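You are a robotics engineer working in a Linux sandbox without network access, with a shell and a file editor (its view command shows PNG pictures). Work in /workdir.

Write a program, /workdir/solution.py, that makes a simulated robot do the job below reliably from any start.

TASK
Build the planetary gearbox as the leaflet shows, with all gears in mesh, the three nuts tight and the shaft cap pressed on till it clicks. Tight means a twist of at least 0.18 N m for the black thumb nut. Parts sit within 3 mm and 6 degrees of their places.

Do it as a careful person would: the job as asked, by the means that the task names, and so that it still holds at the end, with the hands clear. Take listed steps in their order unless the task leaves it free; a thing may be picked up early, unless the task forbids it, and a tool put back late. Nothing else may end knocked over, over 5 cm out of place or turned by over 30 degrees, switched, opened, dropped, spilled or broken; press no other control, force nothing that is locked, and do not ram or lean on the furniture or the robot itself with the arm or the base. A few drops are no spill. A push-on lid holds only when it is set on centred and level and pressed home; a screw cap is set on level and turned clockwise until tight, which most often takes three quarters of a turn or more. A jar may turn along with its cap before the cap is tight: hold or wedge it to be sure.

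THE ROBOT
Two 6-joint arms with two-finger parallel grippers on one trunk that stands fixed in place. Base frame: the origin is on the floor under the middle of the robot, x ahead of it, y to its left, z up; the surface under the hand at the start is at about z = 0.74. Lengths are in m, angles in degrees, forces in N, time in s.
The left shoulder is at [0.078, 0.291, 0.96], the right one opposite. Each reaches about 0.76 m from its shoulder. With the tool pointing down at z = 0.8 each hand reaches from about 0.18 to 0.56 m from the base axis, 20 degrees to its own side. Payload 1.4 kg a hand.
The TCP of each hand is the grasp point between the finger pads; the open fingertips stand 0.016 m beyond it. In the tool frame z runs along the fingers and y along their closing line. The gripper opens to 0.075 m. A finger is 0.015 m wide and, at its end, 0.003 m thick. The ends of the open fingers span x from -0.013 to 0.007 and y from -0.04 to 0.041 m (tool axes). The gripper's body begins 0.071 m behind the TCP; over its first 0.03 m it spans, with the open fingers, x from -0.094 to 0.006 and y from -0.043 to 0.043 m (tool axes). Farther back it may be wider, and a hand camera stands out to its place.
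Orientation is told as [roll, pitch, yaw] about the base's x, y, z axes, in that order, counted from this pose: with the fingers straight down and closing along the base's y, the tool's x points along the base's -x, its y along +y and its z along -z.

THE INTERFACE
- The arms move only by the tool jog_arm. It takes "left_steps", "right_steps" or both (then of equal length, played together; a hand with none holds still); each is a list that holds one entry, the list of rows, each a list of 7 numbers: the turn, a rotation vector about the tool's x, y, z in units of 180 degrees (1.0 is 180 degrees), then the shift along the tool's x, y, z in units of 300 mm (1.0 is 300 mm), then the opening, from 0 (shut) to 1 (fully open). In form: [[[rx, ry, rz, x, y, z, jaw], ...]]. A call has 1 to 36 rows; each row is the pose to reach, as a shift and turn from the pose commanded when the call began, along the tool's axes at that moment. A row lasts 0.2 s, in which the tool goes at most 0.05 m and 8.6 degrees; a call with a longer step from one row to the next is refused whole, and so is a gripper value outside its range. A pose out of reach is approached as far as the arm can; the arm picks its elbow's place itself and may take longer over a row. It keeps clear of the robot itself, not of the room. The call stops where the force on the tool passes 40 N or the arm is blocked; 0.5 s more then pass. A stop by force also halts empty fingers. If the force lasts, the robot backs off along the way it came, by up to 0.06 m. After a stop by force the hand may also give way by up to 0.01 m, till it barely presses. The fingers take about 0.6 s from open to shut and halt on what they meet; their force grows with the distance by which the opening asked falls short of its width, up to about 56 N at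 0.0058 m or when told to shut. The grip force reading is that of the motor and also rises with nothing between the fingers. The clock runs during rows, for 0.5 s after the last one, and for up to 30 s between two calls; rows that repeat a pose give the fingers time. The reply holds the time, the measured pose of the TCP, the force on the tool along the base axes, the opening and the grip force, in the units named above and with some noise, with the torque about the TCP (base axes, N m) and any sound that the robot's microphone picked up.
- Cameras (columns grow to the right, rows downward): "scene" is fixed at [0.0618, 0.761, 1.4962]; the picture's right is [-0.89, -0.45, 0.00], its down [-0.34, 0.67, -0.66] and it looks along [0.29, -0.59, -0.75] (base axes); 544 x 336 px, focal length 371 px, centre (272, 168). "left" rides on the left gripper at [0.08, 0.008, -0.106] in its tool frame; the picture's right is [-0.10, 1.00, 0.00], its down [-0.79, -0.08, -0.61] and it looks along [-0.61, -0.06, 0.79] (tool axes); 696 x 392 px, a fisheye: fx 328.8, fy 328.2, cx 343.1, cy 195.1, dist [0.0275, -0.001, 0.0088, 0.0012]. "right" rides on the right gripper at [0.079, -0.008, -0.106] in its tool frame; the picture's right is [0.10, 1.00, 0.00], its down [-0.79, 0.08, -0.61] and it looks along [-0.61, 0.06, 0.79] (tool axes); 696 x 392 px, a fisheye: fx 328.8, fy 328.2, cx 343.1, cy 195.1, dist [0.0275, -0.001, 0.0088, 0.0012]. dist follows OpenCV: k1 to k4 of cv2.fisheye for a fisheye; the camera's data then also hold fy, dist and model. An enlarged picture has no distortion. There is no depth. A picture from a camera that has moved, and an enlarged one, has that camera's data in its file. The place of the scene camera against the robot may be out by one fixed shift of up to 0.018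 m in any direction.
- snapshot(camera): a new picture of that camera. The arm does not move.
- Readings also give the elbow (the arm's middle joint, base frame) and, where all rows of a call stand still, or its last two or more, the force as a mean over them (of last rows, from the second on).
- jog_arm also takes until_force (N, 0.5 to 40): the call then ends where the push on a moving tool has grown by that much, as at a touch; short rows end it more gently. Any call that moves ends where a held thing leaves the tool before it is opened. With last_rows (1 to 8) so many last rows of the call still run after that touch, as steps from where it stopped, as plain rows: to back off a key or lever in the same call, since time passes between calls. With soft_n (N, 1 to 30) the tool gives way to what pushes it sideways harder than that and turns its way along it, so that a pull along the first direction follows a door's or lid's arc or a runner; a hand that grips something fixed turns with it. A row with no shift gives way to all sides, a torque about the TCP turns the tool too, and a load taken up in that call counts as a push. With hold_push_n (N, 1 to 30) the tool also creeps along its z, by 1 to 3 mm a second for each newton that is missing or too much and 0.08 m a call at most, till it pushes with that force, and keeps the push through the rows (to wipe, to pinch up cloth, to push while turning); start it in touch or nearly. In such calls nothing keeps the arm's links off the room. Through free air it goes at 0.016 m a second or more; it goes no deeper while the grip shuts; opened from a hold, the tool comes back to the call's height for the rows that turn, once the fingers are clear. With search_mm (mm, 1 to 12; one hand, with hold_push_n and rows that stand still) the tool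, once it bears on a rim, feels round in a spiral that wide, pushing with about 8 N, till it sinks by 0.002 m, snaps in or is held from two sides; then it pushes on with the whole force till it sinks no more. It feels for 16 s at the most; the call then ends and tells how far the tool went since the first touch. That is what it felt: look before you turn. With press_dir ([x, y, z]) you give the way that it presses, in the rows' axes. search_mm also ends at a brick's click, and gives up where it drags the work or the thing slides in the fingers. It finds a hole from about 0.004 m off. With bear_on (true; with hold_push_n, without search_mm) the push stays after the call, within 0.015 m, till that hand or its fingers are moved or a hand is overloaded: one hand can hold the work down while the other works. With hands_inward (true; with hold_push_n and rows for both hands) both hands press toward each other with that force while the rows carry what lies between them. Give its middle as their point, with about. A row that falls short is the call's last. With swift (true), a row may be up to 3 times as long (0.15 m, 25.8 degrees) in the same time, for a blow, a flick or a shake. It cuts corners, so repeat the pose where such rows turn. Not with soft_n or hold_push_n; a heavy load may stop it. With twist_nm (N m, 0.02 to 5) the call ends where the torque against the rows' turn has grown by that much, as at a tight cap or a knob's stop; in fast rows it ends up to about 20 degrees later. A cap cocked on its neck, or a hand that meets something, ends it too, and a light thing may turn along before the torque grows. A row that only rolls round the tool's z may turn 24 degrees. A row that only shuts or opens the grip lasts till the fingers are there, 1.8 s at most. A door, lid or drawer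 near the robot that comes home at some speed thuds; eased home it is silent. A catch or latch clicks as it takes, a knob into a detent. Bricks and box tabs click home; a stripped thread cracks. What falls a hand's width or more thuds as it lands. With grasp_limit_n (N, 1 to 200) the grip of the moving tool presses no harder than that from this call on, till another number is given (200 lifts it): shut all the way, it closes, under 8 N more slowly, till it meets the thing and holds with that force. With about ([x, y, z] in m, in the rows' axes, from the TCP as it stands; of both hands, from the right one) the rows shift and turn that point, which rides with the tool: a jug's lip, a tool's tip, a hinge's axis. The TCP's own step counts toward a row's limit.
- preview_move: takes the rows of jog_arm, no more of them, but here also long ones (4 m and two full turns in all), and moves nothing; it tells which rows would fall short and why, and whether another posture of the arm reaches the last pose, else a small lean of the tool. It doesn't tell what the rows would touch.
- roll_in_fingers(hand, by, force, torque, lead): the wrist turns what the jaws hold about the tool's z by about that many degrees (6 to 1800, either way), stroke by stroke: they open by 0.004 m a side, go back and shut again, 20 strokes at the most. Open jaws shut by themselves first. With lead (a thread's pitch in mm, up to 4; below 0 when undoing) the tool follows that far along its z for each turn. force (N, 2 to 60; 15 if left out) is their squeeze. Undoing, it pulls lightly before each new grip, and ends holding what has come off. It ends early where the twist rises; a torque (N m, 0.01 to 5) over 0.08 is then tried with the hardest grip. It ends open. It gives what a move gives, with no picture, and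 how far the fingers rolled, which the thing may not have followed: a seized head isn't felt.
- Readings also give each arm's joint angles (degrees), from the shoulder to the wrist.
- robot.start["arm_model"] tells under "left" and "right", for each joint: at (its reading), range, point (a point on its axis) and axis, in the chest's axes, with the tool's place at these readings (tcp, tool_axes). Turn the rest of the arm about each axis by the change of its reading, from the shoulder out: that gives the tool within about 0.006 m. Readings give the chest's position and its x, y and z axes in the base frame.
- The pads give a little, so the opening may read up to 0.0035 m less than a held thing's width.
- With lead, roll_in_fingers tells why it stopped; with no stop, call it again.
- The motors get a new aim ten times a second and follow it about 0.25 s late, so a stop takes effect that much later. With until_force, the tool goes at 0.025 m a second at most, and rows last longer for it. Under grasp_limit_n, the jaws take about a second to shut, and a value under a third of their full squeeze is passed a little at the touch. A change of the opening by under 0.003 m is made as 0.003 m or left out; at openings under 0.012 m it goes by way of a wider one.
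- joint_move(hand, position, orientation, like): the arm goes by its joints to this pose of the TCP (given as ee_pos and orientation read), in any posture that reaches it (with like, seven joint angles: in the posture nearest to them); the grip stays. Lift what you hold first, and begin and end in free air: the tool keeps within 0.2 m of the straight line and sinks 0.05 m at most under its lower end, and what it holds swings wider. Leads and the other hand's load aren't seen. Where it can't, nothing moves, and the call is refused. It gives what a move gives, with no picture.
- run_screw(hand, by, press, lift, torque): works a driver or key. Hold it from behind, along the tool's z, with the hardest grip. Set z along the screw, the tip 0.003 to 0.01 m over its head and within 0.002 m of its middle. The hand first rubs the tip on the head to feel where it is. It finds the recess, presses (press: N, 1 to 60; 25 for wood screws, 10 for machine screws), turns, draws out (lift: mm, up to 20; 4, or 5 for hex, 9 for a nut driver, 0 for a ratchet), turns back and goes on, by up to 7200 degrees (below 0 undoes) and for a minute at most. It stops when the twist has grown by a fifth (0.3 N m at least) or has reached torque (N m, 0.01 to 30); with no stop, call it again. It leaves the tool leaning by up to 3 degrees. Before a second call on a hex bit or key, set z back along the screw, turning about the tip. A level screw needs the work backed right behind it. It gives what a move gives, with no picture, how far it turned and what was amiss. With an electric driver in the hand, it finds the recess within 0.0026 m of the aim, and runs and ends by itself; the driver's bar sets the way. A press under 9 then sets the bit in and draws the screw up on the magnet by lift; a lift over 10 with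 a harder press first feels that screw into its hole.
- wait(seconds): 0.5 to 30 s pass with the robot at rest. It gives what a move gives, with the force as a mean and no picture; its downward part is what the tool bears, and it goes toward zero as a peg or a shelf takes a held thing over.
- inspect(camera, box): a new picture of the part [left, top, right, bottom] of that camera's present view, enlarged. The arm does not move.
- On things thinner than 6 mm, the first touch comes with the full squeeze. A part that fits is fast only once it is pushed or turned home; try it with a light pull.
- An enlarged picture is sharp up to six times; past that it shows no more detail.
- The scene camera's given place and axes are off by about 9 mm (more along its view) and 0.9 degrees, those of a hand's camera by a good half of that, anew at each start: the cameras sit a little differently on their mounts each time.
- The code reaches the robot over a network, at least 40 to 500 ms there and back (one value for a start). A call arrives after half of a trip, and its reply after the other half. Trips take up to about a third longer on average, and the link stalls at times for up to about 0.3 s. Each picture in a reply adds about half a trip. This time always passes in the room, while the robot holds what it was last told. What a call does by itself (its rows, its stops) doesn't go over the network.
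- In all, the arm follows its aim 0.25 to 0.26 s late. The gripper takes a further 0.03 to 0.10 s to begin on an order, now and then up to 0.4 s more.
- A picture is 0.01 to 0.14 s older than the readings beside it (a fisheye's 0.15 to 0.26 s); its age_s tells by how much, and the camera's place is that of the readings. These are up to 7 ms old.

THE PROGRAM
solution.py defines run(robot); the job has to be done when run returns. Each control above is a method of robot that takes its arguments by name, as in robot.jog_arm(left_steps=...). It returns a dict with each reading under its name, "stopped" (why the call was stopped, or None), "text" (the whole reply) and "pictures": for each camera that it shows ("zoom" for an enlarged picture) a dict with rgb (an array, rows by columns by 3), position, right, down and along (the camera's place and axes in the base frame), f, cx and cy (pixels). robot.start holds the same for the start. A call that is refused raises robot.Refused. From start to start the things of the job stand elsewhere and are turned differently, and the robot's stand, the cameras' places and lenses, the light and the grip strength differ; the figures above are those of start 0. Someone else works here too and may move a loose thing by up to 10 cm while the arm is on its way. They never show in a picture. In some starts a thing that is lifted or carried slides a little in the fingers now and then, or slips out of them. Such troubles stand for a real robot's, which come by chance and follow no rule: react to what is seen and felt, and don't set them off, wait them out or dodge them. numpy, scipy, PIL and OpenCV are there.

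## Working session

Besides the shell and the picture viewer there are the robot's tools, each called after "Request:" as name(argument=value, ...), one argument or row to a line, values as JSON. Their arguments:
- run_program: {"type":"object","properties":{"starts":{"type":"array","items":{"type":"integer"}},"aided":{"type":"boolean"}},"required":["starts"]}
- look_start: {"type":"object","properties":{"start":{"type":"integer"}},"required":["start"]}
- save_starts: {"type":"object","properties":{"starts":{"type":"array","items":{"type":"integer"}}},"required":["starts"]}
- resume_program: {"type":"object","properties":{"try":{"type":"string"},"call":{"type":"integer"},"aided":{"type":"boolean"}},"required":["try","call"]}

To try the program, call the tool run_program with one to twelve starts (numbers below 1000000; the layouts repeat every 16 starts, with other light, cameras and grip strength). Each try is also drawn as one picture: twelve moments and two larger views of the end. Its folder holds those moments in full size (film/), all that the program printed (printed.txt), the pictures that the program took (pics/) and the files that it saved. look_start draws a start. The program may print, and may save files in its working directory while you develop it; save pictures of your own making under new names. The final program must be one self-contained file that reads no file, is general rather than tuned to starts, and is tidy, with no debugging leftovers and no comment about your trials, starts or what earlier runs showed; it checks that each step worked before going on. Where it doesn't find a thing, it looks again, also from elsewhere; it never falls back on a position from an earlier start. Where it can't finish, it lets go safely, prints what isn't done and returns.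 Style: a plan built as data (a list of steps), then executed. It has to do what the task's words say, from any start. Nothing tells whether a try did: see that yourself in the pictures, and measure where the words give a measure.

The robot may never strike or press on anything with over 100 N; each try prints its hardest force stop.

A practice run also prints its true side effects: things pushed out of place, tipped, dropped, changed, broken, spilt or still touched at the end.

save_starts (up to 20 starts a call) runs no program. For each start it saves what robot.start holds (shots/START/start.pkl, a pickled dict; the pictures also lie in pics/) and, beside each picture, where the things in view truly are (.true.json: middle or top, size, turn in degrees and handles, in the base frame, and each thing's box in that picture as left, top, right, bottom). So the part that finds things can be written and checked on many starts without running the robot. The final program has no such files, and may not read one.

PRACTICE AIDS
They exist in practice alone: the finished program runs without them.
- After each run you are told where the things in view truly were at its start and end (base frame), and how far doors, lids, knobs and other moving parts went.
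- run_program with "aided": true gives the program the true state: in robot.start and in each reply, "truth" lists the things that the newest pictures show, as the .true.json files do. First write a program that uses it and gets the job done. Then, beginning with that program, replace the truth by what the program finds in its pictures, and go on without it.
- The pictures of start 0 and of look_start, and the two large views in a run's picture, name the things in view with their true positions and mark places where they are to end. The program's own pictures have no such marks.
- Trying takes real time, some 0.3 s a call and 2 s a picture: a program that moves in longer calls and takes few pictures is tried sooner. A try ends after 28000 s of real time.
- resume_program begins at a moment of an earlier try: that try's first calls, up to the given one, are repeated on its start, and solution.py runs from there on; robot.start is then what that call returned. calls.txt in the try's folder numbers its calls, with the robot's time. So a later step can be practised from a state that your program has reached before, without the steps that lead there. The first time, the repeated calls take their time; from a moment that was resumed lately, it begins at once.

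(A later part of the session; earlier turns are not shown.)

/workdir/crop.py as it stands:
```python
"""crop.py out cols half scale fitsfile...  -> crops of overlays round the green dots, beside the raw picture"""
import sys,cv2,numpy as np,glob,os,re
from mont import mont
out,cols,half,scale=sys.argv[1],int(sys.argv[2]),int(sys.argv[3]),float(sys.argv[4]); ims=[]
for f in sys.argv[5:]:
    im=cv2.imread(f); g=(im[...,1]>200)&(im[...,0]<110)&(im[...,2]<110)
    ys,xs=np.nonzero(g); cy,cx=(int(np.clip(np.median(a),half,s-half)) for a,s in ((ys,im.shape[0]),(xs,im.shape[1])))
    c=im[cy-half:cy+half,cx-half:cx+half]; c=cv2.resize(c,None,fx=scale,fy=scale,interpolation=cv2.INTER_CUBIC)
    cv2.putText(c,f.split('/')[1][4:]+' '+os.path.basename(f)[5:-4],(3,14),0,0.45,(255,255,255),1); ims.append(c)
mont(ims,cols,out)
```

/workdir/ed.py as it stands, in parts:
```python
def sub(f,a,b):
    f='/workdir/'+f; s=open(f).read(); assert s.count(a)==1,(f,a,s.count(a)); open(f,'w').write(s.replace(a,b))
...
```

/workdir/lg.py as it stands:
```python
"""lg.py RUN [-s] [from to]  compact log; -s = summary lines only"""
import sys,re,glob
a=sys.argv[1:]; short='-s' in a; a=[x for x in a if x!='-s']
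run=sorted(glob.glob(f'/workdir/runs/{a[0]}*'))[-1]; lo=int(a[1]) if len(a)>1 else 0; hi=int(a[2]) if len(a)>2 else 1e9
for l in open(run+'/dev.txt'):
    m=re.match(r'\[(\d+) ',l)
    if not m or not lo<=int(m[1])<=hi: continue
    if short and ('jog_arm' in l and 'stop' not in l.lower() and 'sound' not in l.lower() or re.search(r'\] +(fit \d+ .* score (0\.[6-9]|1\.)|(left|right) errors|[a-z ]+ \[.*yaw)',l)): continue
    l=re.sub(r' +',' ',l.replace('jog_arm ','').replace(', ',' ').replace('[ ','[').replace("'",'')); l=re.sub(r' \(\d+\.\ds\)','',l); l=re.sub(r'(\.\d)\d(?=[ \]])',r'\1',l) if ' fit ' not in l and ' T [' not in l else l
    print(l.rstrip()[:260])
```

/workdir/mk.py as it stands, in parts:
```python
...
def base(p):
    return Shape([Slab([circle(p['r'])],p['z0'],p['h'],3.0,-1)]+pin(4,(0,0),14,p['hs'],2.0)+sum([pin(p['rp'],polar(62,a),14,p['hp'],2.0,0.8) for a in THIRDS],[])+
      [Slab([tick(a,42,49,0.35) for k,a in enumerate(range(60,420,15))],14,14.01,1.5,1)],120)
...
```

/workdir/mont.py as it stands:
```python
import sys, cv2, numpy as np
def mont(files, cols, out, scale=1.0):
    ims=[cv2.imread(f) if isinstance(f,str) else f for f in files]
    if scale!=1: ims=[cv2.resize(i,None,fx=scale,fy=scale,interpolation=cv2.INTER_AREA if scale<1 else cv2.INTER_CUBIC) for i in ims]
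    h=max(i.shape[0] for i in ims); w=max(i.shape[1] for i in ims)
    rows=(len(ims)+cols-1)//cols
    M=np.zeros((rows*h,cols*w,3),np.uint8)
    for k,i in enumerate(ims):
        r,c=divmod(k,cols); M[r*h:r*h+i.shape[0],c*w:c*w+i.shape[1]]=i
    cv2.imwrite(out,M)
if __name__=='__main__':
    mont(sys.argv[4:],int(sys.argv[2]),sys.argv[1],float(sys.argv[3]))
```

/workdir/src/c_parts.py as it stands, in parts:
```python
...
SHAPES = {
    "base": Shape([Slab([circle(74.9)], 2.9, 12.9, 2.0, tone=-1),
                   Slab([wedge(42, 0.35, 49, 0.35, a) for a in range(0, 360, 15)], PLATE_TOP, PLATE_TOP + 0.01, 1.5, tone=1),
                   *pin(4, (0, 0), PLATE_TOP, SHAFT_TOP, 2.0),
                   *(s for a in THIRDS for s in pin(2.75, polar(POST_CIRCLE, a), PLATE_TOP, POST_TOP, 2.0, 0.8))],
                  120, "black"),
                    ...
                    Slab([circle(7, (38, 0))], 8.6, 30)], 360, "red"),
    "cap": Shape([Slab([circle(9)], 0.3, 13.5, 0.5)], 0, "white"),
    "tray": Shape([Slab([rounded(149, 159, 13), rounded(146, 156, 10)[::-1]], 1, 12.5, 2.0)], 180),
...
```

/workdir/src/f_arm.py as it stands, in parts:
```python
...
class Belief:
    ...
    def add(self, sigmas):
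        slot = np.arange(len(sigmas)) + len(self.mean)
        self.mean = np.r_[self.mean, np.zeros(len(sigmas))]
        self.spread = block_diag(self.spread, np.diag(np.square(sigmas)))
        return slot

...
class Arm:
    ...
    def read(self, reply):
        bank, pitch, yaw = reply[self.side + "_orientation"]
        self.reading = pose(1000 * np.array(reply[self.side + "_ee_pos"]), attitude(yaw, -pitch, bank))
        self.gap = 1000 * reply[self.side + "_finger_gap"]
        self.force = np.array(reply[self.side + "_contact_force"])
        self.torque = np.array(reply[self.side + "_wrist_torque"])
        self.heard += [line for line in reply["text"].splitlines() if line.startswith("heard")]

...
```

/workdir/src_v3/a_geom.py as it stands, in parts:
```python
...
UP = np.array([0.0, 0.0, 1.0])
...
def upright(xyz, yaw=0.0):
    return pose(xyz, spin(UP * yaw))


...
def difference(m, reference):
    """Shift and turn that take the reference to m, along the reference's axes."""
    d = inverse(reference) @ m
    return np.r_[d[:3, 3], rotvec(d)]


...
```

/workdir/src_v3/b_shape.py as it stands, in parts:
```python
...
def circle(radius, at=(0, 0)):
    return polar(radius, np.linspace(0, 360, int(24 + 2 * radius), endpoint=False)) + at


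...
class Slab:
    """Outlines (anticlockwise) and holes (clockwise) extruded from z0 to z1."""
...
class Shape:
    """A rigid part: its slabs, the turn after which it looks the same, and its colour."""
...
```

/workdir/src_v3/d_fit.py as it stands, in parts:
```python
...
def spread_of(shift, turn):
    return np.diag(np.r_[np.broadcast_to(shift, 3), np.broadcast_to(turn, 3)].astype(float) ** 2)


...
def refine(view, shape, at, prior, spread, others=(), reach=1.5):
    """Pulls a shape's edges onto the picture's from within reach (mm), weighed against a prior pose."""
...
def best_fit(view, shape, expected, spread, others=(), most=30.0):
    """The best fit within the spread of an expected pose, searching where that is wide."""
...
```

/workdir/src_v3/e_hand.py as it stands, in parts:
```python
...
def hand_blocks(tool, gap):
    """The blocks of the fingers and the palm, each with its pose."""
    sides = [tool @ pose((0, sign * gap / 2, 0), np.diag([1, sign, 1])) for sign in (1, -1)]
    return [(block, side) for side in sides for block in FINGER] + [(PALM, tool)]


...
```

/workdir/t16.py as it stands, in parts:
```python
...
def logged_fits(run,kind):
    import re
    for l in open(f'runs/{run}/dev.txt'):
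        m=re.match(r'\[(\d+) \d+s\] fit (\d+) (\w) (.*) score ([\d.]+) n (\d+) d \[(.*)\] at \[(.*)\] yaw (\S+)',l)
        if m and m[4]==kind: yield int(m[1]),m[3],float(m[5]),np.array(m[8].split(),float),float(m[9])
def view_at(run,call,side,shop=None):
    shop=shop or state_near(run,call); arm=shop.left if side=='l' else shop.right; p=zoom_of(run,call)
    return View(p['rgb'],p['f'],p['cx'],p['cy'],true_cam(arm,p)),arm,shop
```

View /workdir/v/m.png

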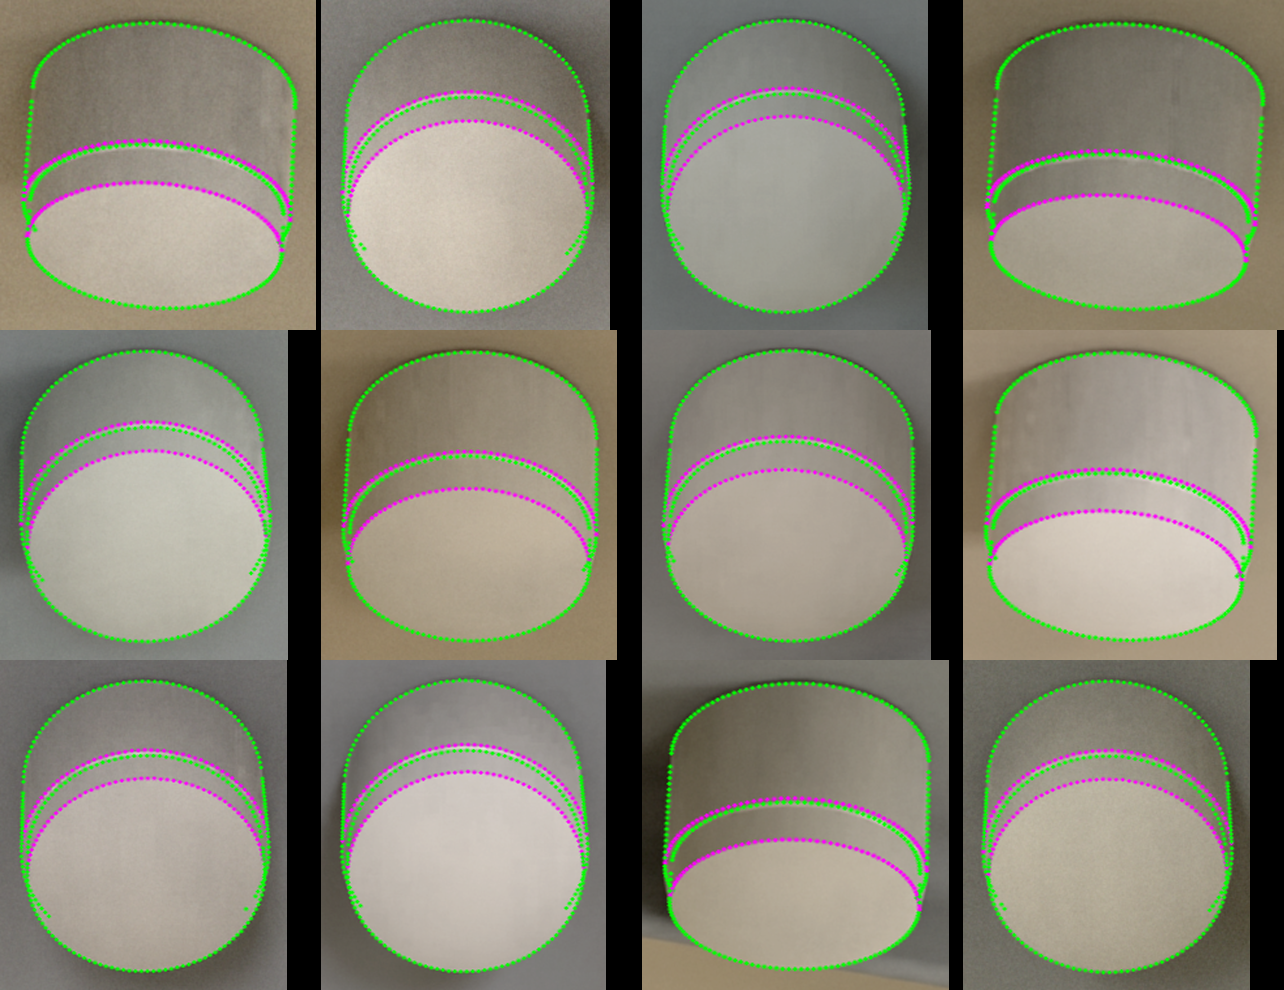

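```bash
cd /workdir && ls runs/033_start23 | grep -v state; python - <<'E'
from ed import *
sub('src/c_parts.py','"cap": Shape([Slab([circle(9)], 0.3, 13.5, 0.5)], 0, "white"),','"cap": Shape([Slab([circle(9.5)], 0, 9.1, 0.5), Slab([circle(9)], 9.1, 12, 0.5)], 0, "white"),')
E
cat > t24.py <<'E'
from t16 import *
import re
for run in sorted(os.path.basename(r) for r in glob.glob('runs/033*')):
    bases={c:(at,yaw) for c,s,sc,at,yaw in logged_fits(run,'base')}; seen=set()
    txt=open(f'runs/{run}/dev.txt').read(); snap=[int(m) for m in re.findall(r'\[(\d+) \d+s\].*heard: snap',txt)]
    sits=[int(m) for m in re.findall(r'\[(\d+) \d+s\] sits cap',txt)]
    out=[]
    for call,side,score,at,yaw in logged_fits(run,'cap'):
        if call in sits and call not in seen and call in bases:
            seen.add(call); v,arm,shop=view_at(run,call,side); B=upright(*bases[call]); B[:3,:3]=shop.base.at()[:3,:3]
            fb=refine(v,shop.base.shape,B,B,spread_of(2,0.3),[(b.shape,b.at()) for b in shop.bodies if b.kind=='crank']+hand_blocks(arm.at(),27))
            exp=fb.at@upright(UP*102)
            f=best_fit(v,SHAPES['cap'],exp,spread_of((0.6,0.6,3),(1,1,1)),hand_blocks(arm.at(),27))
            g=best_fit(v,SHAPES['cap'],exp,spread_of((0.7,0.7,6),(3,3,1)),hand_blocks(arm.at(),27))
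            out.append(f'{call} {f.score:.2f} {np.round(difference(f.at,fb.at)[:5],1)} | {g.score:.2f} {np.round(difference(g.at,fb.at)[2:5],1)}')
    print(run,snap,out)
E
python t24.py; python lg.py 033_start23 716 740 | grep -vE ' crept| lag |colour' | cut -c1-210
```

```text
calls.txt
dev.txt
film
film.png
fits
pics
printed.txt
solution.py
033_start23 [727] ['729 0.80 [  0.9   0.5 103.4  -0.5   0.4] | 0.78 [103.6  -1.8   0.8]']
033_start24 [791] ['759 0.82 [  0.6  -0.3 103.1   1.1   0.1] | 0.78 [103.3   2.2   0.3]', '785 0.82 [ -0.    1.2 102.9  -0.4   0. ] | 0.82 [103.   -0.6  -0.2]']
033_start25 [] []
033_start26 [] ['676 0.81 [ -0.2   0.7 104.   -1.1  -0.7] | 0.77 [104.2  -2.   -1. ]']
033_start27 [706] ['708 0.84 [ -0.5   0.7 102.6  -0.1  -0.4] | 0.84 [102.7  -0.2  -0.6]']
033_start28 [659] ['653 0.82 [ -0.6  -0.8 102.5   0.1  -0.9] | 0.80 [102.5   0.   -1.4]']
033_start29 [712] ['707 0.82 [ -0.8   0.3 102.7  -0.3  -1.2] | 0.80 [102.9  -1.   -2.4]']
033_start34 [1010] ['1012 0.78 [ -0.4  -0.3 103.   -0.2  -0.8] | 0.75 [103.   -0.3  -1.3]']
033_start36 [661] ['656 0.82 [ -1.2  -0.1 103.1  -0.7  -0.6] | 0.79 [103.3  -1.6  -1.3]']
033_start37 [723] ['718 0.78 [  0.2   1.3 104.   -1.   -0.5] | 0.78 [104.1  -1.8  -0.8]']
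[716 1846s] left 1 [397.3 31.1 766.4] [-1.4 -10.8 -86.7] F [0.1 0.6 1.6] T [0.0 0.06 -0.01] gap 17.6 53.9
[717 1850s] left 12 [398.5 34. 884.6] [-1.4 -10.8 -86.6] F [-1.2 0.0 -1.0] T [-0.03 -0.04 0.0] gap 17.6 53.7
[718 1853s] left 13 [379.6 218.8 884.7] [-1.1 -10.4 -94.4] F [-0.7 0.8 1.4] T [0.08 0.01 0.05] gap 17.6 54.5
[719 1853s] fit 499 l base score 0.73 n 1707 d [0.43 -0.17 0.22 -0.02 -0.11 -0.03] at [379.13 218.02 738.94] yaw -7.0
[719 1853s] fit 500 l cap score 0.92 n 128 d [0.06 -1.1 -1.54 0.03 -0.19 -0.04] at [376.84 219.64 862.62] yaw -6.6
[719 1853s] miss [-1.8 2.2 9.7 0.1 -0.1 0.3]
[720 1857s] left 6 [379.6 218. 875.9] [-1.5 -10.5 -94.8] F [-0.4 -0.7 1.2] T [0.01 0.0 0.02] gap 17.6 53.2
[721 1857s] fit 501 l base score 0.75 n 1656 d [-0.03 -0.13 0.12 -0.01 -0.07 -0.07] at [378.77 218.08 738.91] yaw -7.1
[721 1857s] fit 502 l cap score 0.91 n 126 d [-0.11 -0.74 -0.82 0.02 -0.07 0.17] at [376.75 219.04 853.76] yaw -6.9
[721 1857s] miss [-1.7 1.4 0.6 0.1 0.2 0.1]
[722 1860s] left 6 [380.9 216.4 874.7] [-1.3 -10.7 -95.1] F [-0.7 0.3 0.5] T [0.04 0.01 0.03] gap 17.6 53.8
[723 1860s] fit 503 l base score 0.74 n 1648 d [-0.1 -0.52 0.2 0.01 -0.07 -0.12] at [378.55 217.63 738.99] yaw -7.1
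[723 1860s] fit 504 l cap score 0.88 n 126 d [-0.07 -0.75 -0.79 -0.05 -0.07 -0.04] at [378.07 217.53 852.54] yaw -7.2
[723 1860s] miss [-0.1 0.4 -0.5 -0.0 -0.0 -0.0]
[724 1864s] left 9 {until_force: 28} [381.8 215.7 860.8] [-1.3 -10.7 -95.2] F [-0.2 0.1 3.5] T [0.0 0.05 0.0] gap 17.6 53.6
[724 1864s] lower 2.5 [1.1 -0.7 -1.6 -0.0 0.0 -0.2]
[725 1864s] fit 505 l base score 0.74 n 1575 d [0.12 0.61 0.04 -0.01 -0.03 0.07] at [378.72 218.43 738.84] yaw -7.0
[725 1864s] fit 506 l cap score 0.86 n 128 d [-0.07 0.4 0.19 0.34 0.15 -0.1 ] at [379.09 217.83 839.75] yaw -7.4
[725 1864s] entered [0.7 -0.1 -1.1 0.1 0.1 -0.3]
[726 1867s] left 3 {until_force: 28} [381.8 215.7 860.6] [-1.3 -10.7 -95.2] F [0.9 0.1 4.9] T [0.0 0.02 -0.01] gap 17.6 54.3
[726 1867s] lower 0.0 [0.9 -0.8 0.8 0.1 0.1 -0.3]
[727 1869s] left 1 [381.9 215.8 861.1] [-1.2 -10.6 -95.2] F [1.0 -0.4 -0.1] T [0.0 0.02 0.02] gap 27.5 0.0 heard: snap
[728 1871s] left 5 [383.5 214.5 888.5] [-1.3 -10.6 -95.3] F [0.1 0.6 -1.5] T [-0.01 -0.02 -0.06] gap 27.5 0.1
[729 1871s] fit 507 l base score 0.76 n 1653 d [0.43 -0.58 0.62 0.03 -0.12 -0.11] at [378.97 217.45 739.4 ] yaw -7.2
[729 1871s] fit 508 l cap score 0.67 n 213 d [0.72 0.47 2.64 0.45 0.33 -2.07] at [379.07 217.99 840.95] yaw -9.2
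[729 1871s] sits cap [0.4 -0.6 0.4 0.1 0.0 -0. ]
[729 1871s] STEP 25 pressing the cap home
[729 1871s] left errors [-7.9 -1.3 0.8 0.1 -1.4 0.5 0.1 1.4 0.1 -0.8 0.0 2.7 0.7 1.2] sd [1.4 1.9 0.8 0.0 0.0 0.3 0.2 0.1 0.1 0.0 0.0 0.1 0.0 0.2] mount [1.6 -1.2 -7.9 0.5 0.3 -0.5] [0.3 0.3 0.3 0.0 0.1 0.1]
[729 1871s] right errors [-1.9 0.8 -0.1 -0.2 -0.7 0.1 0.1 0.8 -0.4 -0.0 0.0 2.5 0.6 1.0] sd [2.8 2.0 1.3 0.1 0.1 0.3 0.2 0.2 0.1 0.1 0.1 0.3 0.1 0.4] mount [3.3 -3.0 -5.5 -0.1 -0.5 0.5] [0.6 0.4 0.4 0.0 0.2 0.2
[729 1871s] sun [378.6 217.2 790.8] yaw 55.2 [0.2 0.1 0.1 0.1 0.1 2.3 ]
[729 1871s] planet [391.7 190.9 762.7] yaw -5.5 [0.5 0.5 0.2 0.2 0.2 10.6]
[729 1871s] planet [406.3 206.7 790.9] yaw 48.6 [0.4 0.4 0.2 0.2 0.2 7.9]
[729 1871s] nut [354.2 274.4 826.8] yaw -54.5 [0.2 0.2 0.2 0.1 0.1 4.4]
[729 1871s] planet [394.3 242.4 763.3] yaw -49.8 [0.4 0.4 0.2 0.2 0.2 9.0]
[729 1871s] planet [355.0 198.9 790.8] yaw 113.3 [0.4 0.4 0.2 0.2 0.2 7.3 ]
[729 1871s] planet [373.9 247.4 790.8] yaw -38.0 [0.4 0.4 0.2 0.2 0.2 7.6]
[729 1871s] nut [340.8 167.9 826.8] yaw -89.7 [0.2 0.2 0.2 0.1 0.2 3.1]
[729 1871s] cap [378.6 216.8 838.8] yaw -9.2 [0.1 0.2 0.2 0.2 0.2 3.2]
[729 1871s] yellow carrier [378.4 217.7 762.8] yaw 98.4 [0.3 0.3 0.1 0.0 0.0 7.2]
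[729 1871s] base [378.6 217.6 738.9] yaw -7.1 [1.5 1.5 0.4 0.0 0.0 0.2]
[729 1871s] crank [378.6 217.1 826.9] yaw -95.1 [0.2 0.2 0.2 0.2 0.2 2.3]
[729 1871s] planet [348.3 219.0 763.1] yaw 74.2 [0.4 0.4 0.2 0.2 0.2 8.7]
[729 1871s] nut [440.1 209.7 826.6] yaw -39.7 [0.2 0.3 0.2 0.1 0.2 5.5]
[729 1871s] red carrier [378.3 217.5 753.0] yaw -63.0 [0.4 0.4 0.0 0.0 0.0 8.7]
[729 1871s] sizes {base: -0.0 spacer: 0.0 red carrier: -0.0 yellow carrier: -0.0 ring: -0.0 planet: 0.0 sun: -0.1 bridge: 0.0 nut: -0.1 crank: 0.0 cap: -0.0 tray: 0.0 snag: 0.0}
[729 1871s] missing []
[730 1873s] left 1 [383.1 214.3 888.5] [-1.3 -10.6 -95.3] F [0.5 0.4 -1.1] T [0.0 -0.04 -0.02] gap 35.6 0.2
[731 1878s] left 22 [279.5 436.1 963.8] [0.3 0.2 31.4] F [-1.5 -1.3 -0.7] T [0.02 0.01 -0.06] gap 35.6 0.1
```

```bash
cd /workdir && grep -ho 'heard:[^|]*' runs/0[23]*/dev.txt | sort | uniq -c; grep -n 'STEP 23' runs/033_start24/dev.txt runs/033_start34/dev.txt; python lg.py 033_start24 672 740 | grep -vE ' crept| lag |colour|errors|yaw [-0-9.]+ \[' | cut -c1-175
```

```text
     11 heard: snap
      1 heard: snap']
      1 heard: thud, thud
runs/033_start24/dev.txt:1646:[665 1503s] STEP 23 the crank 
runs/033_start24/dev.txt:1822:[717 1608s] STEP 23 the crank 1
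runs/033_start34/dev.txt:2047:[915 2236s] STEP 23 the crank 
runs/033_start34/dev.txt:2227:[966 2349s] STEP 23 the crank 1
[672 1523s] fit 378 r base score 0.69 n 1392 d [0.82 0.81 0.22 0.02 -0.09 -0.22] at [331.68 68.65 739.17] yaw -85.2
[672 1523s] fit 379 r sun score 0.66 n 354 d [0.28 -0.33 0.42 0.16 0.19 4.58] at [331.21 69.03 791.43] yaw -60.1
[672 1523s] fit 380 r sun score 0.66 n 354 d [0.27 -0.33 0.42 0.16 0.2 4.65] at [331.2 69.04 791.42] yaw -60.0
[672 1523s] fit 381 r crank score 0.29 n 371 d [0.3 0.87 -1.7 -0.21 -1.61 2. ] at [330.69 70.8 860.19] yaw 147.6
[672 1523s] fit 382 r crank score 0.78 n 378 d [2.77 2.55 0.7 -0.65 -0.19 13.61] at [327.71 70.82 862.59] yaw 159.2
[672 1523s] miss [3.9 0.5 19.5 -0.4 -0.3 9.2]
[673 1528s] right 8 [329.8 81.2 868.8] [3.7 -9.4 -0.1] F [0.1 -0.5 0.1] T [-0.03 0.02 0.03] gap 24.6 58.9
[674 1528s] fit 383 r base score 0.77 n 1240 d [-0.03 -0.38 0.11 -0.01 -0.1 0.04] at [330.8 69.09 739.07] yaw -85.1
[674 1528s] fit 384 r sun score 0.65 n 203 d [0.06 -0.03 -0.18 0.68 -0.02 0.13] at [331.4 69.14 790.76] yaw -60.0
[674 1528s] fit 385 r sun score 0.66 n 203 d [0.06 -0.02 -0.21 0.68 -0.02 0.18] at [331.41 69.14 790.73] yaw -59.9
[674 1528s] fit 386 r crank score 0.78 n 379 d [0.08 0.06 0.06 0.01 -0.03 0.07] at [331.23 70.1 844.85] yaw 150.1
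[674 1528s] miss [0.3 -0.8 1.9 0.0 -0.2 0.0]
[675 1532s] right 9 {until_force: 28} [329.6 80.6 860.6] [3.8 -9.4 -0.1] F [2.1 4.1 13.0] T [-0.32 0.05 0.0] gap 24.6 58.2
[675 1532s] lower 3.0 [0.2 -0.0 6.7 -0.0 -0.2 0.0]
[676 1534s] right 6 [329.4 81.1 868. ] [3.8 -9.4 -0.1] F [-1.3 -2.1 -1.3] T [-0.01 0.0 0.04] gap 24.6 58.4
[677 1534s] fit 387 r base score 0.78 n 1252 d [-0.37 -0.26 0.44 0.03 -0.07 0.1 ] at [330.78 69.46 739.39] yaw -85.0
[677 1534s] fit 388 r sun score 0.65 n 181 d [-0.02 0.01 -0.17 0.53 -0.11 0.24] at [331.29 69.32 790.77] yaw -59.7
[677 1534s] fit 389 r sun score 0.66 n 181 d [-0.03 0.01 -0.18 0.54 -0.11 0.31] at [331.29 69.33 790.76] yaw -59.6
[677 1534s] fit 390 r crank score 0.80 n 378 d [0.06 0.06 0.05 0.05 -0.01 0.07] at [330.99 69.6 843.77] yaw 150.1
[677 1534s] miss [0.0 -0.3 0.8 0.1 -0.3 -0.1]
[678 1538s] right 10 {until_force: 28} [328.3 80.1 860.4] [3.7 -10.0 0.0] F [2.5 2.8 12.2] T [-0.12 0.06 0.01] gap 24.6 58.6
[678 1538s] lower 3.0 [0.4 1.0 6.4 -0.0 0.1 -0.1 ]
[679 1540s] right 6 [329.6 80.9 868.5] [3.8 -10.1 0.0] F [-3.1 -4.6 -0.7] T [0.05 0.02 -0.01] gap 24.6 58.0
[680 1540s] fit 391 r base score 0.78 n 1216 d [-0.24 -0.48 0.11 -0. -0.09 0.07] at [330.48 69.46 739.08] yaw -85.0
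[680 1540s] fit 392 r sun score 0.64 n 203 d [0.01 -0.06 -0.03 0.38 -0.01 0.05] at [331.08 69.41 790.87] yaw -59.6
[680 1540s] fit 393 r sun score 0.64 n 202 d [0. -0.07 -0.01 0.39 -0.01 0.06] at [331.07 69.41 790.9 ] yaw -59.6
[680 1540s] fit 394 r crank score 0.79 n 378 d [0.05 0.06 0.08 0.02 0.02 0.08] at [332.04 69.48 844.53] yaw 150.2
[680 1540s] miss [-1.1 -0.7 1.5 -0.1 0.1 -0.1]
[681 1544s] right 6 [329. 80.9 868. ] [3.7 -10.0 0.0] F [-0.1 -0.7 1.4] T [0.02 0.04 0.03] gap 24.6 58.5
[682 1544s] fit 395 r base score 0.78 n 1228 d [-0.31 -0.44 0.04 0.02 -0.08 0.04] at [330.36 69.67 739. ] yaw -85.0
[682 1544s] fit 396 r sun score 0.69 n 185 d [-0.02 -0.03 -0.2 0.45 -0.06 0.19] at [330.91 69.62 790.67] yaw -59.4
[682 1544s] fit 397 r crank score 0.79 n 378 d [0.05 0.07 0.05 0.03 0. 0.08] at [331.36 69.4 843.68] yaw 150.3
[682 1544s] miss [-0.9 -0.3 0.7 0.0 0.0 -0.3]
[683 1548s] right 10 {until_force: 28} [326.5 80.8 860.3] [3.8 -10.0 0.2] F [2.4 1.6 12.9] T [-0.21 0.03 0.01] gap 24.6 58.2
[683 1548s] lower 3.0 [1.4 1.2 6.5 -0.0 0.0 -0.1]
[684 1550s] right 6 [326.4 80.9 867.4] [3.6 -9.9 0.3] F [-1.1 -1.1 -0.5] T [0.02 -0.02 -0.01] gap 24.6 58.1
[685 1550s] fit 398 r base score 0.77 n 1262 d [-0.18 -0.59 0.33 -0. -0.04 0.04] at [330.01 69.72 739.27] yaw -85.0
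[685 1550s] fit 399 r sun score 0.63 n 174 d [-0.08 -0.14 0.06 0.26 -0.09 0.04] at [330.51 69.66 790.93] yaw -59.4
[685 1550s] fit 400 r sun score 0.72 n 159 d [-0.09 -0.09 -0.37 0.44 -0.27 -29.4 ] at [330.55 69.69 790.5 ] yaw -88.8
[685 1550s] fit 401 r crank score 0.81 n 372 d [0.05 0.09 0.06 0.03 0.03 0.09] at [328.64 68.96 843.24] yaw 150.6
[685 1550s] miss [0.0 1.4 0.3 0.1 -0.0 29.3]
[686 1554s] right 8 [327.7 80.7 865.9] [3.4 -8.0 -28.8] F [1.6 2.7 -0.7] T [0.02 0.01 0.03] gap 24.6 58.2
[687 1554s] fit 402 r base score 0.73 n 1153 d [0.9 1.18 0.83 0.02 -0.01 -0.18] at [331.58 68.85 739.78] yaw -85.2
[687 1554s] fit 403 r sun score 0.66 n 140 d [0.07 0.07 -0. 0.17 -0.04 -0.29] at [331.11 69.15 790.91] yaw -89.2
[687 1554s] fit 404 r sun score 0.66 n 140 d [0.07 0.06 0.03 0.18 -0.03 -0.34] at [331.1 69.15 790.94] yaw -89.3
[687 1554s] fit 405 r crank score 0.80 n 371 d [0.07 0.1 0.09 0.05 0.05 0.13] at [329.14 71.01 841.52] yaw 121.7
[687 1554s] miss [2.1 0.1 -1.4 0.0 0.0 0.8]
[688 1557s] right 4 [328.9 78.9 866.8] [3.4 -8.0 -29.7] F [1.5 1.3 -0.6] T [0.01 -0.01 0.01] gap 24.6 58.2
[689 1557s] fit 406 r base score 0.72 n 1180 d [0.38 0.38 0.37 -0.01 0.01 -0.1 ] at [331.28 68.83 739.4 ] yaw -85.2
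[689 1557s] fit 407 r sun score 0.65 n 129 d [0.04 -0.01 0.09 0.24 0.06 -0.14] at [331.29 68.92 791.04] yaw -89.4
[689 1557s] fit 408 r sun score 0.67 n 129 d [ 0.13 0.05 -0.1 0.55 -0.02 -30.25] at [331.35 68.82 790.84] yaw -119.5
[689 1557s] fit 409 r crank score 0.80 n 371 d [0.06 0.09 0.1 0.03 0.06 0.12] at [330.08 69.37 842.11] yaw 120.9
[689 1557s] miss [0.6 0.2 -0.9 0.1 -0.0 0.2]
[690 1561s] right 10 {until_force: 28} [330.8 77.1 860.9] [3.6 -7.7 -29.9] F [1.0 2.0 12.3] T [-0.16 0.09 -0.03] gap 24.6 58.0
[690 1561s] lower 3.0 [-1.9 0. 6.4 0.1 -0.4 -0.0]
[691 1563s] right 6 [331.4 78.1 869. ] [3.6 -7.7 -29.8] F [-1.8 -1.3 -0.9] T [0.04 -0.01 -0.01] gap 24.6 58.4
[692 1563s] fit 410 r base score 0.73 n 1189 d [-0.52 -0.52 0.17 -0.02 -0.05 0.11] at [330.53 69.39 739.22] yaw -85.0
[692 1563s] fit 411 r sun score 0.63 n 171 d [-0.06 -0.39 0.36 0.66 0.65 -1.89] at [330.74 69.21 791.32] yaw -91.2
[692 1563s] fit 412 r sun score 0.70 n 172 d [-0.01 -0.18 -0.1 0.53 -0.16 -31.49] at [330.95 69.16 790.86] yaw -120.8
[692 1563s] fit 413 r crank score 0.78 n 379 d [0.05 0.08 0.08 0.06 0.06 0.13] at [332.92 68.46 844.63] yaw 120.7
[692 1563s] miss [-0.8 -2.7 1.5 0.1 -0.4 31.4]
[693 1567s] right 10 [328.1 76.2 867.2] [1.9 -6.7 -61.5] F [3.3 2.9 -0.2] T [-0.03 0.02 -0.04] gap 24.6 58.4
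[694 1567s] fit 414 r base score 0.72 n 1308 d [-1.04 -0.99 0.46 0.01 0.04 0.16] at [329.77 70.1 739.5 ] yaw -84.9
[694 1567s] fit 415 r sun score 0.69 n 186 d [0.15 -0.46 0.67 0.28 0.49 -0.64] at [330.07 69.55 791.66] yaw -121.4
[694 1567s] fit 416 r crank score 0.77 n 380 d [0.06 0.1 0.07 0.03 0.04 0.12] at [331.35 67.51 843.02] yaw 88.9
[694 1567s] miss [-2.0 -1.9 -0.2 -0.0 0.4 0.2]
[695 1570s] right 4 [326.8 78.4 867.9] [2.0 -6.6 -61.5] F [-0.7 -1.0 -1.1] T [0.0 0.0 0.02] gap 24.6 58.3
[696 1570s] fit 417 r base score 0.72 n 1340 d [-0.11 -0.07 0.26 -0.02 -0.01 0.03] at [330.18 69.46 739.35] yaw -85.0
[696 1570s] fit 418 r sun score 0.71 n 173 d [0.08 -0.24 0.3 0.34 0.27 -0.15] at [330.05 69.4 791.44] yaw -121.5
[696 1570s] fit 419 r crank score 0.80 n 380 d [0.07 0.1 0.09 0.04 0.04 0.12] at [330.16 69.72 843.7 ] yaw 89.0
[696 1570s] miss [0.1 -0.8 0.4 -0.0 0.3 0.3]
[697 1574s] right 10 {until_force: 28} [327.7 79.4 860.9] [2.3 -6.4 -62.1] F [1.6 2.5 12.5] T [-0.24 0.07 0.03] gap 24.6 58.5
[697 1574s] lower 3.0 [0.6 -0.9 6.1 -0.1 -0.0 -0.2]
[698 1576s] right 6 [328.7 80.7 869.6] [2.3 -6.4 -62.0] F [-1.5 -2.7 -0.6] T [-0.02 -0.01 0.01] gap 24.6 58.1
[699 1576s] fit 420 r base score 0.73 n 1361 d [0.24 -0.33 -0.11 -0.06 -0.07 0.02] at [329.88 69.05 738.99] yaw -85.0
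[699 1576s] fit 421 r sun score 0.72 n 228 d [-0.12 -0.43 0.65 0.41 0.44 -0.46] at [329.8 69.56 791.82] yaw -122.0
[699 1576s] fit 422 r crank score 0.81 n 376 d [0.04 0.09 0.05 0.03 0.05 0.13] at [332. 72.36 845.22] yaw 88.5
[699 1576s] miss [3. -2.8 1.9 -0.2 -0.0 0.3]
[700 1579s] right 6 [325.4 77.4 866.7] [1.9 -6.6 -62.0] F [2.8 3.5 -0.5] T [0.0 0.05 0.02] gap 24.6 58.3
[701 1579s] fit 423 r base score 0.74 n 1343 d [-0.56 0.17 0.58 0.03 0.04 0.03] at [330.16 69.8 739.66] yaw -85.0
[701 1579s] fit 424 r sun score 0.75 n 157 d [-0.02 -0.23 0.35 0.17 0.14 -0.05] at [329.86 69.51 791.6 ] yaw -122.0
[701 1579s] fit 425 r crank score 0.81 n 374 d [0.05 0.11 0.05 0.05 0.04 0.13] at [328.28 68.77 842.37] yaw 88.6
[701 1579s] miss [-0.8 0.7 -0.9 0.1 0.4 0.4]
[702 1582s] right 4 [326.3 78.1 866.7] [2.1 -6.4 -62.3] F [3.1 3.7 -0.8] T [-0.02 0.02 0.0] gap 24.6 58.9
[703 1582s] fit 426 r base score 0.72 n 1352 d [0.08 0.6 0.41 0. 0.03 -0.08] at [330.67 69.34 739.53] yaw -85.1
[703 1582s] fit 427 r sun score 0.79 n 164 d [-0.05 -0.21 0.42 0.11 0.18 -0.12] at [330.14 69.38 791.7 ] yaw -122.1
[703 1582s] fit 428 r crank score 0.80 n 372 d [0.05 0.09 0.08 0.04 0.04 0.14] at [329.16 69.63 842.26] yaw 88.3
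[703 1582s] miss [0.1 0.1 -1.1 0.0 0.0 0.2]
[704 1586s] right 10 {until_force: 28} [325.7 77. 860.9] [2.3 -6.3 -62.7] F [1.2 2.1 11.6] T [-0.19 -0.01 0.02] gap 24.6 57.9
[704 1586s] lower 3.0 [-1.5 1.3 6.0 0.0 -0.1 -0.1]
[705 1587s] right 6 [325.9 77.9 868.7] [2.3 -6.3 -62.7] F [-0.4 -0.7 -1.8] T [0.0 -0.02 0.01] gap 24.6 58.4
[706 1587s] fit 429 r base score 0.74 n 1356 d [-0.12 -0.55 0.36 -0.04 -0.03 0.09] at [329.81 69.29 739.49] yaw -84.9
[706 1587s] fit 430 r sun score 0.75 n 169 d [-0.1 -0.57 0.69 0.21 0.32 -0.34] at [329.64 69.57 792. ] yaw -122.4
[706 1587s] fit 431 r crank score 0.79 n 380 d [0.04 0.11 0.04 0.04 0.05 0.13] at [329. 69.59 844.61] yaw 87.9
[706 1587s] miss [0.1 -0.0 1.2 -0.0 -0.0 0.1]
[707 1592s] right 11 {until_force: 28} [324.6 81. 860.7] [2.3 -6.5 -62.9] F [-0.4 -1.1 12.1] T [-0.25 -0.01 -0.03] gap 24.6 58.2
[707 1592s] lower 3.0 [2.4 1.8 5.8 -0.0 0.0 -0.0]
[708 1593s] right 6 [326. 81.3 869.3] [2.4 -6.4 -63.0] F [-0.9 -1.7 -0.8] T [0.02 -0.01 0.0] gap 24.6 58.1
[709 1593s] fit 432 r base score 0.75 n 1370 d [0.25 0.11 0.13 -0.05 -0.01 -0.03] at [330.2 68.95 739.28] yaw -85.0
[709 1593s] fit 433 r sun score 0.73 n 190 d [-0.34 -0.31 0.68 0.01 0.04 0.49] at [329.96 69.52 792.01] yaw -121.9
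[709 1593s] fit 434 r crank score 0.81 n 371 d [0.03 0.11 0.03 0.05 0.06 0.15] at [329.01 72.86 844.67] yaw 87.8
[709 1593s] miss [3.5 0.2 1.3 -0.2 -0.0 -0.4]
[710 1596s] right 6 [325.3 77.8 867.3] [2.2 -6.6 -62.5] F [-0.2 -0.7 -0.6] T [0.03 0.04 0.0] gap 24.6 58.4
[711 1596s] fit 435 r base score 0.72 n 1346 d [0.23 0.88 0.36 0. 0.04 -0.12] at [331.14 68.95 739.51] yaw -85.1
[711 1596s] fit 436 r sun score 0.75 n 161 d [-0.2 -0.25 0.46 0.11 0.08 -0.46] at [330.47 69.26 791.81] yaw -122.4
[711 1596s] fit 437 r crank score 0.81 n 372 d [0.06 0.12 0.06 0.04 0.06 0.15] at [327.96 69.58 843.05] yaw 88.2
[711 1596s] miss [0.2 1.6 -0.3 -0.0 0.1 0.4]
[712 1599s] right 4 [328.1 78.4 869.2] [2.4 -6.2 -62.9] F [-1.1 -0.2 1.0] T [0.03 -0.01 0.04] gap 24.6 58.5
[713 1599s] fit 438 r base score 0.74 n 1377 d [0.33 0.23 0.05 -0.05 -0.03 -0.06] at [330.97 68.64 739.22] yaw -85.1
[713 1599s] fit 439 r sun score 0.72 n 183 d [-0.18 -0.53 0.71 0.18 0.2 -0.25] at [330.44 69.28 792.04] yaw -122.6
[713 1599s] fit 440 r crank score 0.80 n 379 d [0.03 0.1 0.02 0.03 0.07 0.16] at [330.71 70.77 844.76] yaw 87.9
[713 1599s] miss [1.7 -0.9 1.3 -0.0 -0.2 0.3]
[714 1602s] right 6 [326.4 76.9 868. ] [2.3 -6.3 -63.2] F [0.9 0.2 -0.1] T [-0.05 0.01 0.0] gap 24.6 58.3
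[715 1602s] fit 441 r base score 0.73 n 1335 d [-0.58 -0.05 0.27 0.01 0.03 0.02] at [330.75 69.38 739.43] yaw -85.1
[715 1602s] fit 442 r sun score 0.76 n 170 d [-0.23 -0.59 0.86 0.14 0.24 -0.09] at [330.3 69.6 792.21] yaw -122.7
[715 1602s] fit 443 r crank score 0.80 n 375 d [0.04 0.1 0.04 0.03 0.06 0.15] at [329. 68.88 843.58] yaw 87.6
[715 1602s] miss [-0.4 0.5 0.1 0.0 -0.0 0.1]
[716 1606s] right 10 {until_force: 28} [327.4 74.1 860.5] [2.4 -5.8 -63.5] F [1.3 2.2 12.6] T [-0.11 0.01 -0.01] gap 24.6 58.3
[716 1606s] lower 3.0 [-3.9 0.1 5.6 0.3 -0.5 -0.2]
[717 1608s] right 6 [328.3 74.2 868.1] [2.4 -5.8 -63.5] F [-1.6 -1.3 0.1] T [0.05 -0.01 -0.03] gap 24.6 58.1
[717 1608s] TROUBLE Trouble("the crank doesnt slide on")
[717 1608s] STEP 23 the crank 1
[718 1610s] right 4 [327.8 73.1 885.3] [2.2 -5.8 -63.5] F [0.9 1.9 -0.9] T [0.0 -0.04 -0.04] gap 24.6 58.6
[719 1614s] right 19 [430.7 -313.6 885.8] [3.2 -8.3 -90.8] F [0.3 0.1 0.5] T [0.0 0.0 -0.01] gap 24.6 58.3
[720 1616s] right 7 [432.5 -314.9 780.6] [3.3 -8.3 -90.8] F [-0.7 0.2 1.5] T [-0.02 0.0 0.01] gap 24.6 57.7
[721 1618s] right 8 {until_force: 20} [433.2 -315.4 764.7] [3.1 -8.3 -90.7] F [-3.0 -0.1 1.4] T [0.01 -0.03 -0.02] gap 24.6 58.6
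[722 1619s] right 1 [434.3 -315.1 765.4] [3.2 -8.3 -90.7] F [-3.1 -0.2 1.0] T [0.01 -0.01 0.02] gap 36.6 0.1
[723 1622s] right 13 [433.8 -314.9 893.4] [3.1 -8.3 -90.7] F [-0.4 -0.3 -1.5] T [-0.02 -0.03 0.01] gap 36.6 0.0
[724 1628s] right 24 [318.9 83.2 900.3] [2.8 -3.5 52.5] F [-4.2 -5.6 -1.8] T [0.03 0.01 -0.04] gap 36.6 0.0
[725 1628s] fit 444 r base score 0.73 n 1854 d [0.01 0.7 0.28 0.06 -0.07 -0.02] at [331.48 69.09 739.45] yaw -85.1
[725 1628s] WAY (right 10 43) cost 0.0 None
[726 1635s] right 20 [429.4 -312.7 818.5] [-1.1 -13.4 44.5] F [0.5 0.0 2.3] T [-0.02 0.01 -0.04] gap 42.6 0.0
[727 1635s] fit 445 r crank score 0.84 n 416 d [-0.39 -2.1 0.08 -0.09 0.04 0.22] at [426.45 -312.84 742.13] yaw 60.2
[728 1639s] right 11 {until_force: 30} [432. -310.6 762.5] [-0.8 -13.8 45.0] F [-0.7 -0.7 1.0] T [0.01 -0.01 -0.02] gap 42.6 0.1
[729 1640s] right 1 [432.1 -310.3 762.4] [-0.9 -13.8 45.0] F [2.9 -1.6 2.6] T [0.05 0.06 0.03] gap 27.1 58.9
[730 1643s] right 12 [431.2 -309. 880.1] [-0.7 -13.7 45.0] F [0.0 -0.1 -1.1] T [-0.01 -0.03 -0.04] gap 27.1 58.9
[731 1647s] right 20 [324.7 81.6 885.7] [4.3 -11.7 11.6] F [-1.0 0.7 0.9] T [-0.02 0.06 0.06] gap 27.1 59.1
[732 1647s] fit 446 r base score 0.74 n 1508 d [0.6 0.3 0.09 0.01 -0.07 -0.1 ] at [330.78 69.09 739.29] yaw -85.2
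[732 1647s] fit 447 r sun score 0.71 n 357 d [0.16 0.25 1.03 -0.51 -0.21 2.01] at [330.51 69.33 792.43] yaw -120.8
[732 1647s] fit 448 r crank score 0.75 n 274 d [1.14 -0.24 0.63 0.28 0.18 2.63] at [329.07 71.5 862.86] yaw 30.5
[732 1647s] miss [0.5 1.6 19.3 0.5 0.2 1.3]
[733 1652s] right 7 [325.5 80.6 866.7] [3.8 -12.0 10.5] F [-0.8 -0.4 1.4] T [0.05 0.04 0.0] gap 26.9 59.3
[734 1652s] fit 449 r base score 0.74 n 1481 d [-0.03 -0.48 -0.12 0.03 -0.05 0.02] at [330.12 69.39 739.04] yaw -85.1
[734 1652s] fit 450 r sun score 0.68 n 270 d [-0.29 0.31 -0.47 0.24 0.31 0.95] at [330.88 69.58 790.91] yaw -119.9
[734 1652s] fit 451 r crank score 0.77 n 270 d [0.03 0.01 -0.01 0.06 0.01 0.08] at [330.25 69.83 844.19] yaw 29.4
[734 1652s] miss [0.7 -0.2 0.7 0.0 0.1 -0.6]
[735 1655s] right 9 {until_force: 28} [325.5 80.7 853.7] [4.0 -12.3 10.8] F [0.4 -1.2 -0.3] T [0.0 0.06 -0.01] gap 26.9 59.1
[735 1655s] lower 3.0 [0.7 -0.0 0.8 0.1 -0.2 -0.4 ]
[736 1655s] fit 452 r base score 0.75 n 1363 d [0.06 -0.2 0.07 0.04 -0.01 -0.01] at [330.26 69.35 739.21] yaw -85.2
[736 1655s] fit 453 r sun score 0.66 n 217 d [-0.02 0.37 -0.28 -0.53 0.47 -0.68] at [330.77 69.3 791.09] yaw -120.6
[736 1655s] fit 454 r sun score 0.66 n 218 d [-0. 0.4 -0.29 -0.5 0.45 -0.82] at [330.79 69.27 791.09] yaw -120.8
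[736 1655s] fit 455 r crank score 0.83 n 243 d [-0.09 -0.01 0.07 -0.12 0.1 0.1 ] at [330.39 69.6 831.19] yaw 29.8
[736 1655s] entered [0.6 -0.1 0.8 -0. -0.1 0.4]
[737 1658s] right 3 {until_force: 28} [325.4 79.7 851.4] [4.0 -12.3 10.4] F [0.7 1.6 2.0] T [-0.01 0.07 -0.01] gap 26.9 59.3
[737 1658s] lower 0.5727255286913228 [0.1 -0.6 1.0 -0.0 -0.1 -0.0]
[738 1660s] right 1 [325.9 80.3 851.2] [4.1 -12.3 10.4] F [-1.5 -0.2 0.3] T [0.0 -0.03 0.01] gap 36.1 0.1
[739 1662s] right 6 [326. 79.4 893.6] [4.0 -12.2 10.4] F [0.0 -0.5 -2.0] T [0.02 0.0 0.01] gap 36.1 0.0
[740 1662s] fit 456 r base score 0.72 n 1506 d [0.03 0.52 0.64 0.03 0.01 -0.07] at [330.95 69.3 739.77] yaw -85.2
[740 1662s] fit 457 r sun score 0.73 n 241 d [0.07 -0. 0.72 -0.52 -0.31 0.46] at [330.7 69.22 792.06] yaw -120.2
[740 1662s] fit 458 r crank score 0.83 n 388 d [0.36 -0.43 -0.02 0.21 0.44 0.07] at [330.81 69.21 827.34] yaw 29.9
[740 1662s] sits crank [0.2 -0.3 0.0 0.1 0.3 -0. ]
[740 1662s] STEP 24 the cap on the shaft
[740 1662s] WAY (right 10 34) cost 0.0 None
```

```bash
cd /workdir && python crop.py v/m.png 3 170 1.3 runs/033_start24/fits/{0382,0386,0437,0443,0451,0455}*crank* ; python lg.py 033_start24 665 672 | grep -vE ' crept| lag |colour|errors|yaw [-0-9.]+ \[' | cut -c1-175
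```

```text
[665 1503s] right 6 [268.9 104.9 895.6] [-2.1 -13.7 137.7] F [2.6 4.1 0.6] T [-0.05 0.01 0.02] gap 45.5 0.0
[665 1503s] tight at [-30.7 -53.6 87.5]
[665 1503s] STEP 23 the crank
[665 1503s] WAY (right 10 43) cost 0.0 None
[666 1510s] right 29 [526.4 -218. 817. ] [3.3 -12.6 -14.0] F [-0.1 -0.3 1.6] T [0.03 0.03 0.0] gap 42.6 0.0
[667 1510s] fit 377 r crank score 0.84 n 418 d [-0.08 -0.43 0.69 -0.06 0.07 0.01] at [522.51 -222.49 742.58] yaw 121.8
[668 1514s] right 11 {until_force: 30} [526.7 -216.3 765.3] [3.1 -12.2 -14.2] F [0.1 -0.6 1.6] T [0.03 0.0 0.06] gap 42.6 0.1
[669 1516s] right 1 [526.8 -216.8 765.1] [3.1 -12.0 -14.5] F [3.2 0.2 2.4] T [-0.03 0.09 -0.02] gap 24.6 58.9
[670 1519s] right 13 [527.1 -216.7 884.7] [3.0 -11.9 -14.5] F [-2.1 -0.3 -0.3] T [0.01 -0.03 0.02] gap 24.6 58.7
[671 1523s] right 18 [326.2 81.6 886.6] [4.2 -10.0 9.0] F [-2.2 -2.9 -0.5] T [-0.03 0.0 0.0] gap 24.6 58.7
[672 1523s] fit 378 r base score 0.69 n 1392 d [0.82 0.81 0.22 0.02 -0.09 -0.22] at [331.68 68.65 739.17] yaw -85.2
[672 1523s] fit 379 r sun score 0.66 n 354 d [0.28 -0.33 0.42 0.16 0.19 4.58] at [331.21 69.03 791.43] yaw -60.1
[672 1523s] fit 380 r sun score 0.66 n 354 d [0.27 -0.33 0.42 0.16 0.2 4.65] at [331.2 69.04 791.42] yaw -60.0
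[672 1523s] fit 381 r crank score 0.29 n 371 d [0.3 0.87 -1.7 -0.21 -1.61 2. ] at [330.69 70.8 860.19] yaw 147.6
[672 1523s] fit 382 r crank score 0.78 n 378 d [2.77 2.55 0.7 -0.65 -0.19 13.61] at [327.71 70.82 862.59] yaw 159.2
[672 1523s] miss [3.9 0.5 19.5 -0.4 -0.3 9.2]
```

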